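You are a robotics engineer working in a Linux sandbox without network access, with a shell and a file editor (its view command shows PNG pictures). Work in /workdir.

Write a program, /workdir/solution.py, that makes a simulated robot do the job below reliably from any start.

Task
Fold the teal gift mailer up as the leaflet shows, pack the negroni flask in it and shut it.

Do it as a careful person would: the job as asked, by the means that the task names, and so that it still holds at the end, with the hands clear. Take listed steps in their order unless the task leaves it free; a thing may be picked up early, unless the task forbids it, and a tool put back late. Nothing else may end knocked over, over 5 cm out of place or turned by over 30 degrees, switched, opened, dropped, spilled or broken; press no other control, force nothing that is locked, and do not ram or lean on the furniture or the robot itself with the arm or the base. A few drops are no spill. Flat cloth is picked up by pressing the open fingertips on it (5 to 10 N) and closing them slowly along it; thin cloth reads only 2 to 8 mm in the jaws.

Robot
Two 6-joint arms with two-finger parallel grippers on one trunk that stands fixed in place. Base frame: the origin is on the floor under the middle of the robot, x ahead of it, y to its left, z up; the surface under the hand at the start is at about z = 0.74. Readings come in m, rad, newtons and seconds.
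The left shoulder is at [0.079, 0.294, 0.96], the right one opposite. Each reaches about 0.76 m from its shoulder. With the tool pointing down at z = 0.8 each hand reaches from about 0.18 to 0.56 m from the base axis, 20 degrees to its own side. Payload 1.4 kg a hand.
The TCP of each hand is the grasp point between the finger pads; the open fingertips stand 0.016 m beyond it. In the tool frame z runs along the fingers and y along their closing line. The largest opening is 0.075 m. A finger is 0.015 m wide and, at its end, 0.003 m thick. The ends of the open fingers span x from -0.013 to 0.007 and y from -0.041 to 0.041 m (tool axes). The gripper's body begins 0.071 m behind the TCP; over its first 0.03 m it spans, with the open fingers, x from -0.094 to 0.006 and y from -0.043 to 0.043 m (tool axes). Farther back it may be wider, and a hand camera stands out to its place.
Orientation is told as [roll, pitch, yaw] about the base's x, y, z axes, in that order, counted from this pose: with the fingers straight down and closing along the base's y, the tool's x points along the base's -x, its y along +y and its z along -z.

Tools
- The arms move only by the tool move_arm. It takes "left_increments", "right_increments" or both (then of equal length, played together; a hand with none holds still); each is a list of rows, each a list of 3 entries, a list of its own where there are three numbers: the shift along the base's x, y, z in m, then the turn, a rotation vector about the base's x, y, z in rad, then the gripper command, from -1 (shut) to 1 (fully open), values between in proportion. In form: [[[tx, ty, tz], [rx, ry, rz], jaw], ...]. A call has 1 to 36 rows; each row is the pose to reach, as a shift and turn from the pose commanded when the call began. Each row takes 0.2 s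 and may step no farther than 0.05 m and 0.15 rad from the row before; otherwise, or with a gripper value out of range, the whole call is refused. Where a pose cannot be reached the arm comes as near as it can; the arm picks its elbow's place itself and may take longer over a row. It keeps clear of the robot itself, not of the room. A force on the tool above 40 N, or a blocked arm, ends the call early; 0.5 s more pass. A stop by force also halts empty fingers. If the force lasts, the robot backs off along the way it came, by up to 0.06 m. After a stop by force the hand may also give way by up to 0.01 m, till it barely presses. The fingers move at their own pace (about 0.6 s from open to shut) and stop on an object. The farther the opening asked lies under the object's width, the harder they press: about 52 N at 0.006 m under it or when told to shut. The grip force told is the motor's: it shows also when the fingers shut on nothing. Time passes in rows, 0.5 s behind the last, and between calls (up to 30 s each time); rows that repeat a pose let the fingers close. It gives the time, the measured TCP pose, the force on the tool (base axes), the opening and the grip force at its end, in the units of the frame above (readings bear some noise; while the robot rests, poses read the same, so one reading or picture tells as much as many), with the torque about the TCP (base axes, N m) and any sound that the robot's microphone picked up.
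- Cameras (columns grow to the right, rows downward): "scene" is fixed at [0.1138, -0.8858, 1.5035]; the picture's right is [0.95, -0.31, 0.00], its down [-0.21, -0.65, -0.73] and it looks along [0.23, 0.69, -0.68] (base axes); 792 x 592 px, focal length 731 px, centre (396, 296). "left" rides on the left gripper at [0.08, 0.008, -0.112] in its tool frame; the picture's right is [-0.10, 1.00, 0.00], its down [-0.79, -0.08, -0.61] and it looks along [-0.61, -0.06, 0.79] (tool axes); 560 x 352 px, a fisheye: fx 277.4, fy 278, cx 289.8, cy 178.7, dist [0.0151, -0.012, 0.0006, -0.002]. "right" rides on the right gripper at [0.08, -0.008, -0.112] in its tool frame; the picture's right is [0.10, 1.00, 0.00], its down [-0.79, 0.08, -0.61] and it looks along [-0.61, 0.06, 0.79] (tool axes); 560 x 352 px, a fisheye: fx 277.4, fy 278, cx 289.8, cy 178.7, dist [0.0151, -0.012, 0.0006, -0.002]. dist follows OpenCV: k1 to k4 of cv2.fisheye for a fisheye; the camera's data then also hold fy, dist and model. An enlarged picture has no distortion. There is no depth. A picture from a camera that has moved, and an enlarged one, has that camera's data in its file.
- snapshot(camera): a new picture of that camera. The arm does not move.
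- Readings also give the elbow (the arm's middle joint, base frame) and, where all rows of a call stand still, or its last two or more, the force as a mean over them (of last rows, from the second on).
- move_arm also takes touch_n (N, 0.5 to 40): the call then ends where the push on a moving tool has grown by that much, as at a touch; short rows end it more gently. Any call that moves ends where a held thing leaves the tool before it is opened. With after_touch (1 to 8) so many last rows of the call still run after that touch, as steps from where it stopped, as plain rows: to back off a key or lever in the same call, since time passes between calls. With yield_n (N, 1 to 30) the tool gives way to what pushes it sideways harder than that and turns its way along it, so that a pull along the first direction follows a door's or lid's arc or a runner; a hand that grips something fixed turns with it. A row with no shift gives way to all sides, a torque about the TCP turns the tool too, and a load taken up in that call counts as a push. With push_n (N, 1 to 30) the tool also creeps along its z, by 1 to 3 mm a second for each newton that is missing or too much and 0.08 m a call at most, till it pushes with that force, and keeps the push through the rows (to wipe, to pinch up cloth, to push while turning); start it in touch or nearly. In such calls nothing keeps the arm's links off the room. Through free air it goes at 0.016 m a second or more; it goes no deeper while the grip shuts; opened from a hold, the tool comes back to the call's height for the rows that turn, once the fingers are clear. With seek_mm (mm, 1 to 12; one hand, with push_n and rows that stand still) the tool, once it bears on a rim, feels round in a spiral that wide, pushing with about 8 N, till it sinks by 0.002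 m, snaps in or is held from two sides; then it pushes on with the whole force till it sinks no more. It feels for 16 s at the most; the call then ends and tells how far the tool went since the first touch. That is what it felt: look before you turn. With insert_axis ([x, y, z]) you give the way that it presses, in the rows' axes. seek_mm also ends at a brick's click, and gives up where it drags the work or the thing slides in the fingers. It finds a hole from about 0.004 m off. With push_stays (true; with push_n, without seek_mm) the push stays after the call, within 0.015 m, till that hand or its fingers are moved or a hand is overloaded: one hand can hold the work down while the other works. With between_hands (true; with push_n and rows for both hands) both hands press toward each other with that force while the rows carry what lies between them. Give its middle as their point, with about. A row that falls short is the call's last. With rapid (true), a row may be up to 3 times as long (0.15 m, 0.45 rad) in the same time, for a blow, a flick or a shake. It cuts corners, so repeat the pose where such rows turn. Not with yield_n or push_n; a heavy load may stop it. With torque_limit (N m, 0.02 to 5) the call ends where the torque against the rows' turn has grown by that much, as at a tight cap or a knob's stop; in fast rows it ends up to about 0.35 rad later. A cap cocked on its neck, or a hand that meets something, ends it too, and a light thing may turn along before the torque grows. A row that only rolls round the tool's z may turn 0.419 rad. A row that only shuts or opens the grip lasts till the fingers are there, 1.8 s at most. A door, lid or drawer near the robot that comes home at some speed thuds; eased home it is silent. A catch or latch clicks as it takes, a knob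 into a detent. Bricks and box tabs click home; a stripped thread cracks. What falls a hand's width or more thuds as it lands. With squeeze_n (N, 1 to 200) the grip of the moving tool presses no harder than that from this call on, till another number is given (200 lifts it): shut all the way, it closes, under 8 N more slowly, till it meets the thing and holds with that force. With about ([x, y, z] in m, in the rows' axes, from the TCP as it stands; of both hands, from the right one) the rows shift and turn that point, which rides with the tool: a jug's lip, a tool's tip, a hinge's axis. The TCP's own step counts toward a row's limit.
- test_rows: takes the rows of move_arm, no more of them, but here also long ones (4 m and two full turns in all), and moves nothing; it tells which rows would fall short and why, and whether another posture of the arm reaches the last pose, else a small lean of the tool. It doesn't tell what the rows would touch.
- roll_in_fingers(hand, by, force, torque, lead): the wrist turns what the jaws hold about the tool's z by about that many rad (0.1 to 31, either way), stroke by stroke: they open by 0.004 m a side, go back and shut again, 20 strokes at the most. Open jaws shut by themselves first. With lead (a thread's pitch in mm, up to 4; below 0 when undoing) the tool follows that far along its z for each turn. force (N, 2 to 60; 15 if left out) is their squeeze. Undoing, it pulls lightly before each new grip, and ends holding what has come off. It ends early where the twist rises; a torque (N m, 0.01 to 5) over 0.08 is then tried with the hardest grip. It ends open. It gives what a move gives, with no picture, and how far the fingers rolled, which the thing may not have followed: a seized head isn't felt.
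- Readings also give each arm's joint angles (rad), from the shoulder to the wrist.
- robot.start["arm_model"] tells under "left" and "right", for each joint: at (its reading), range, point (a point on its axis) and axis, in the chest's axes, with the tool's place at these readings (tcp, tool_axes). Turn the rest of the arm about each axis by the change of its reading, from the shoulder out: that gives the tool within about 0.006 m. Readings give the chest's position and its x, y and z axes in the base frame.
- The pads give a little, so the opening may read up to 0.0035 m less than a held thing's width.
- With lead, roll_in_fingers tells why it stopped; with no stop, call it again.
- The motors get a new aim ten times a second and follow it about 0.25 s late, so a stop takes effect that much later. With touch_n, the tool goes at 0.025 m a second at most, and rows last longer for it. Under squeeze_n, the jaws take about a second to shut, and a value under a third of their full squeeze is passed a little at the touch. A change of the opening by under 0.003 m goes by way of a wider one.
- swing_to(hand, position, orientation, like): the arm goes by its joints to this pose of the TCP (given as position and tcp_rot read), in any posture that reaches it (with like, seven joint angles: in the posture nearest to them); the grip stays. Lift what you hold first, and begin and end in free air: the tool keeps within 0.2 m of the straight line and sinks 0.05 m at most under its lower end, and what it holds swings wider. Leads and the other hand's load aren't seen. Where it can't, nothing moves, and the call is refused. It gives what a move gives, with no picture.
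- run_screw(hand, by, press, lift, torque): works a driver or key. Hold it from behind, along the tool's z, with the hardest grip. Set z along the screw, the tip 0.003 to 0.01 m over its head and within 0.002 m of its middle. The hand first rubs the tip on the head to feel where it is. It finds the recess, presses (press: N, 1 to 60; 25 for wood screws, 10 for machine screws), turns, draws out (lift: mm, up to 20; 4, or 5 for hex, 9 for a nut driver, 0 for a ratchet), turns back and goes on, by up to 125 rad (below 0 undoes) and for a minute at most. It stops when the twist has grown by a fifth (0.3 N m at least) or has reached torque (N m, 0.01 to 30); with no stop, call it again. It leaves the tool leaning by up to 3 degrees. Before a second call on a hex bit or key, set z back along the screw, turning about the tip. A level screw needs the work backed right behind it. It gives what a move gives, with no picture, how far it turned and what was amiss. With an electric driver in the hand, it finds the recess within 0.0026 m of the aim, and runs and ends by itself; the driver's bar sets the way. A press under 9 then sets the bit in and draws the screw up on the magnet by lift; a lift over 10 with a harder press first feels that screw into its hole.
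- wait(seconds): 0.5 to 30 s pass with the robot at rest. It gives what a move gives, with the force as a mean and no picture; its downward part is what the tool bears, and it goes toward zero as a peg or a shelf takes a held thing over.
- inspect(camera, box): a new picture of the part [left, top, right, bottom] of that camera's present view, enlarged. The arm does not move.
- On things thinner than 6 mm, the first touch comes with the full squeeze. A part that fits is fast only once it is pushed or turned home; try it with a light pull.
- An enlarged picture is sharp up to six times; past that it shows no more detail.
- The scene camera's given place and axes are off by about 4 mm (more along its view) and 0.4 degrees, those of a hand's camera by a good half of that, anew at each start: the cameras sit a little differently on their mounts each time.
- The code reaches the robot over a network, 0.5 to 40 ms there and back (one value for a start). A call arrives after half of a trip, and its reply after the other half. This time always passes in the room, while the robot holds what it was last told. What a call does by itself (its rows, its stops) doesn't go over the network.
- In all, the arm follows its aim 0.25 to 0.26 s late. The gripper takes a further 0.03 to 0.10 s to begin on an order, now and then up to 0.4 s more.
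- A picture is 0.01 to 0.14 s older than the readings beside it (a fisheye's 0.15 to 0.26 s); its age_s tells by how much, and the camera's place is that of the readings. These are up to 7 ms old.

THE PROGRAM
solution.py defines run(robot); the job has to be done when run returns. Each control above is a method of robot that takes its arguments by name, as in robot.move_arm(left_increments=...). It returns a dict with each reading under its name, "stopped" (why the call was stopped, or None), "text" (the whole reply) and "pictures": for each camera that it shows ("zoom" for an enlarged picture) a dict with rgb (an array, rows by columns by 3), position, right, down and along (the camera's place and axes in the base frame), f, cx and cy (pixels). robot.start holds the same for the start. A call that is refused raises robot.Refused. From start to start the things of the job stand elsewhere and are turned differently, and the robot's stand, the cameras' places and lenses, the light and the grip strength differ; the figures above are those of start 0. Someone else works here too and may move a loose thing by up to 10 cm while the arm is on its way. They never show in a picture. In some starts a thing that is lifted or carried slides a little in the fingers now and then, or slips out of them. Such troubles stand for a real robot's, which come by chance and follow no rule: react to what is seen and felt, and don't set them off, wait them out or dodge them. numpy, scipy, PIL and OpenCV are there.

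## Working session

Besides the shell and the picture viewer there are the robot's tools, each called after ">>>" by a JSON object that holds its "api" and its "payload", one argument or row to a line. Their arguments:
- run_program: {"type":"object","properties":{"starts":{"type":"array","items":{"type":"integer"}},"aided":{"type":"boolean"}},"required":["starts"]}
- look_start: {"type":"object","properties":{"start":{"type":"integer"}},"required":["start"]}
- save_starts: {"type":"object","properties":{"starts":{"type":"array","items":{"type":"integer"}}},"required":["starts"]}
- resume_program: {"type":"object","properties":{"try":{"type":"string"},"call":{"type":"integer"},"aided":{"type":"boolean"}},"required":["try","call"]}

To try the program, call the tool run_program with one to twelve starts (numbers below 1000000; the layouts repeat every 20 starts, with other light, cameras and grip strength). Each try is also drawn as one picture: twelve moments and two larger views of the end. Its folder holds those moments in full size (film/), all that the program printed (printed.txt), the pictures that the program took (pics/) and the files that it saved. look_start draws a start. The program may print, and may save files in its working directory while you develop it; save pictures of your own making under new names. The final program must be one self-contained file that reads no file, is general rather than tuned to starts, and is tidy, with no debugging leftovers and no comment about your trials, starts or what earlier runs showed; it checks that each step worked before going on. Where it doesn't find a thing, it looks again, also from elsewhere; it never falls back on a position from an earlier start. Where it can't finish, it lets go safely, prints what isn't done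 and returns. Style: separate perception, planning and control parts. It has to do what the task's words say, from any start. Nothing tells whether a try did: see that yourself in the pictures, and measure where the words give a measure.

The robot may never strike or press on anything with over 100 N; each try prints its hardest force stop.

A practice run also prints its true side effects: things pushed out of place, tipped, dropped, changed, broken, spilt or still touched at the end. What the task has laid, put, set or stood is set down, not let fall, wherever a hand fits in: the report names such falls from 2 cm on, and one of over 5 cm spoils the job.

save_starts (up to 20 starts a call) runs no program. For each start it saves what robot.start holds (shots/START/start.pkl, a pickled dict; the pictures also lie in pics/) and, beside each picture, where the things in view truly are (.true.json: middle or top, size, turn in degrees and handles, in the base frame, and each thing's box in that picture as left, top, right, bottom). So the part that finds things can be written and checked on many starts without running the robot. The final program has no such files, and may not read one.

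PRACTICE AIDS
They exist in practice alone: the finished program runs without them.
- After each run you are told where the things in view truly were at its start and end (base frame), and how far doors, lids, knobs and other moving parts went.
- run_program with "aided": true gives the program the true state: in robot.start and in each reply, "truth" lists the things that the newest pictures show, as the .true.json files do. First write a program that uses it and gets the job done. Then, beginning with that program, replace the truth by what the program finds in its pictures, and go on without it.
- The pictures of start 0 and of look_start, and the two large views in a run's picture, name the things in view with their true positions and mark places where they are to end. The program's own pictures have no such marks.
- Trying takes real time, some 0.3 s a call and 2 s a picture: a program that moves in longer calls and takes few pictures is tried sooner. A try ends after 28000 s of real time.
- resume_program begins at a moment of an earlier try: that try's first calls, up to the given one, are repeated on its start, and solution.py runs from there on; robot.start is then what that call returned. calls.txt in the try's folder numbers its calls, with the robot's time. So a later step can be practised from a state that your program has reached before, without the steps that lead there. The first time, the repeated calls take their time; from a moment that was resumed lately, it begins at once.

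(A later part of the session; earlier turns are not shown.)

View /tmp/m2.png

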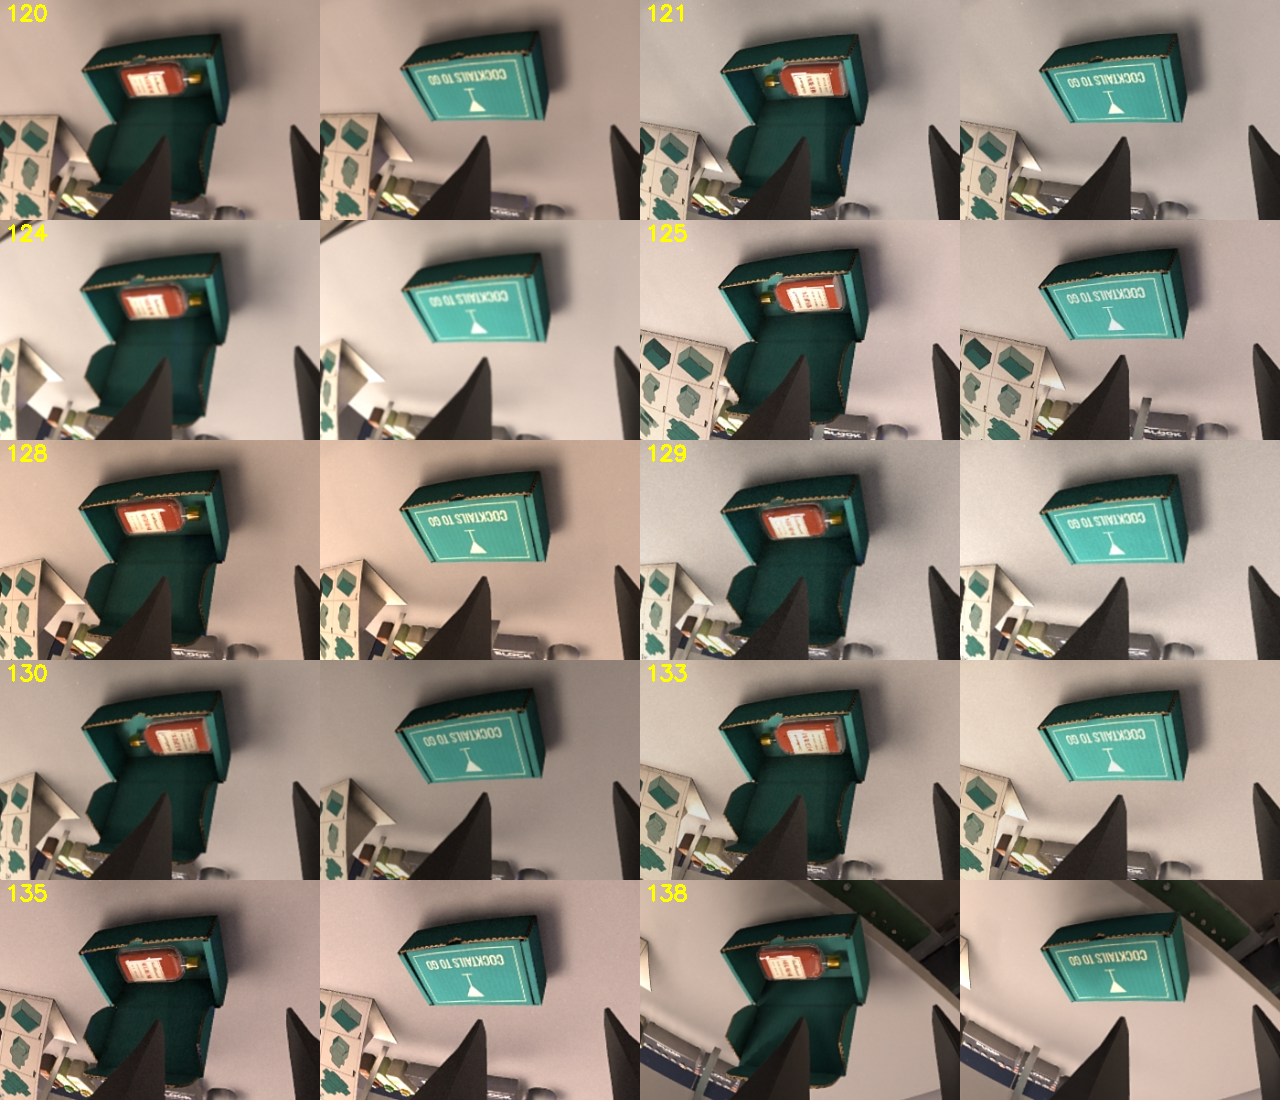

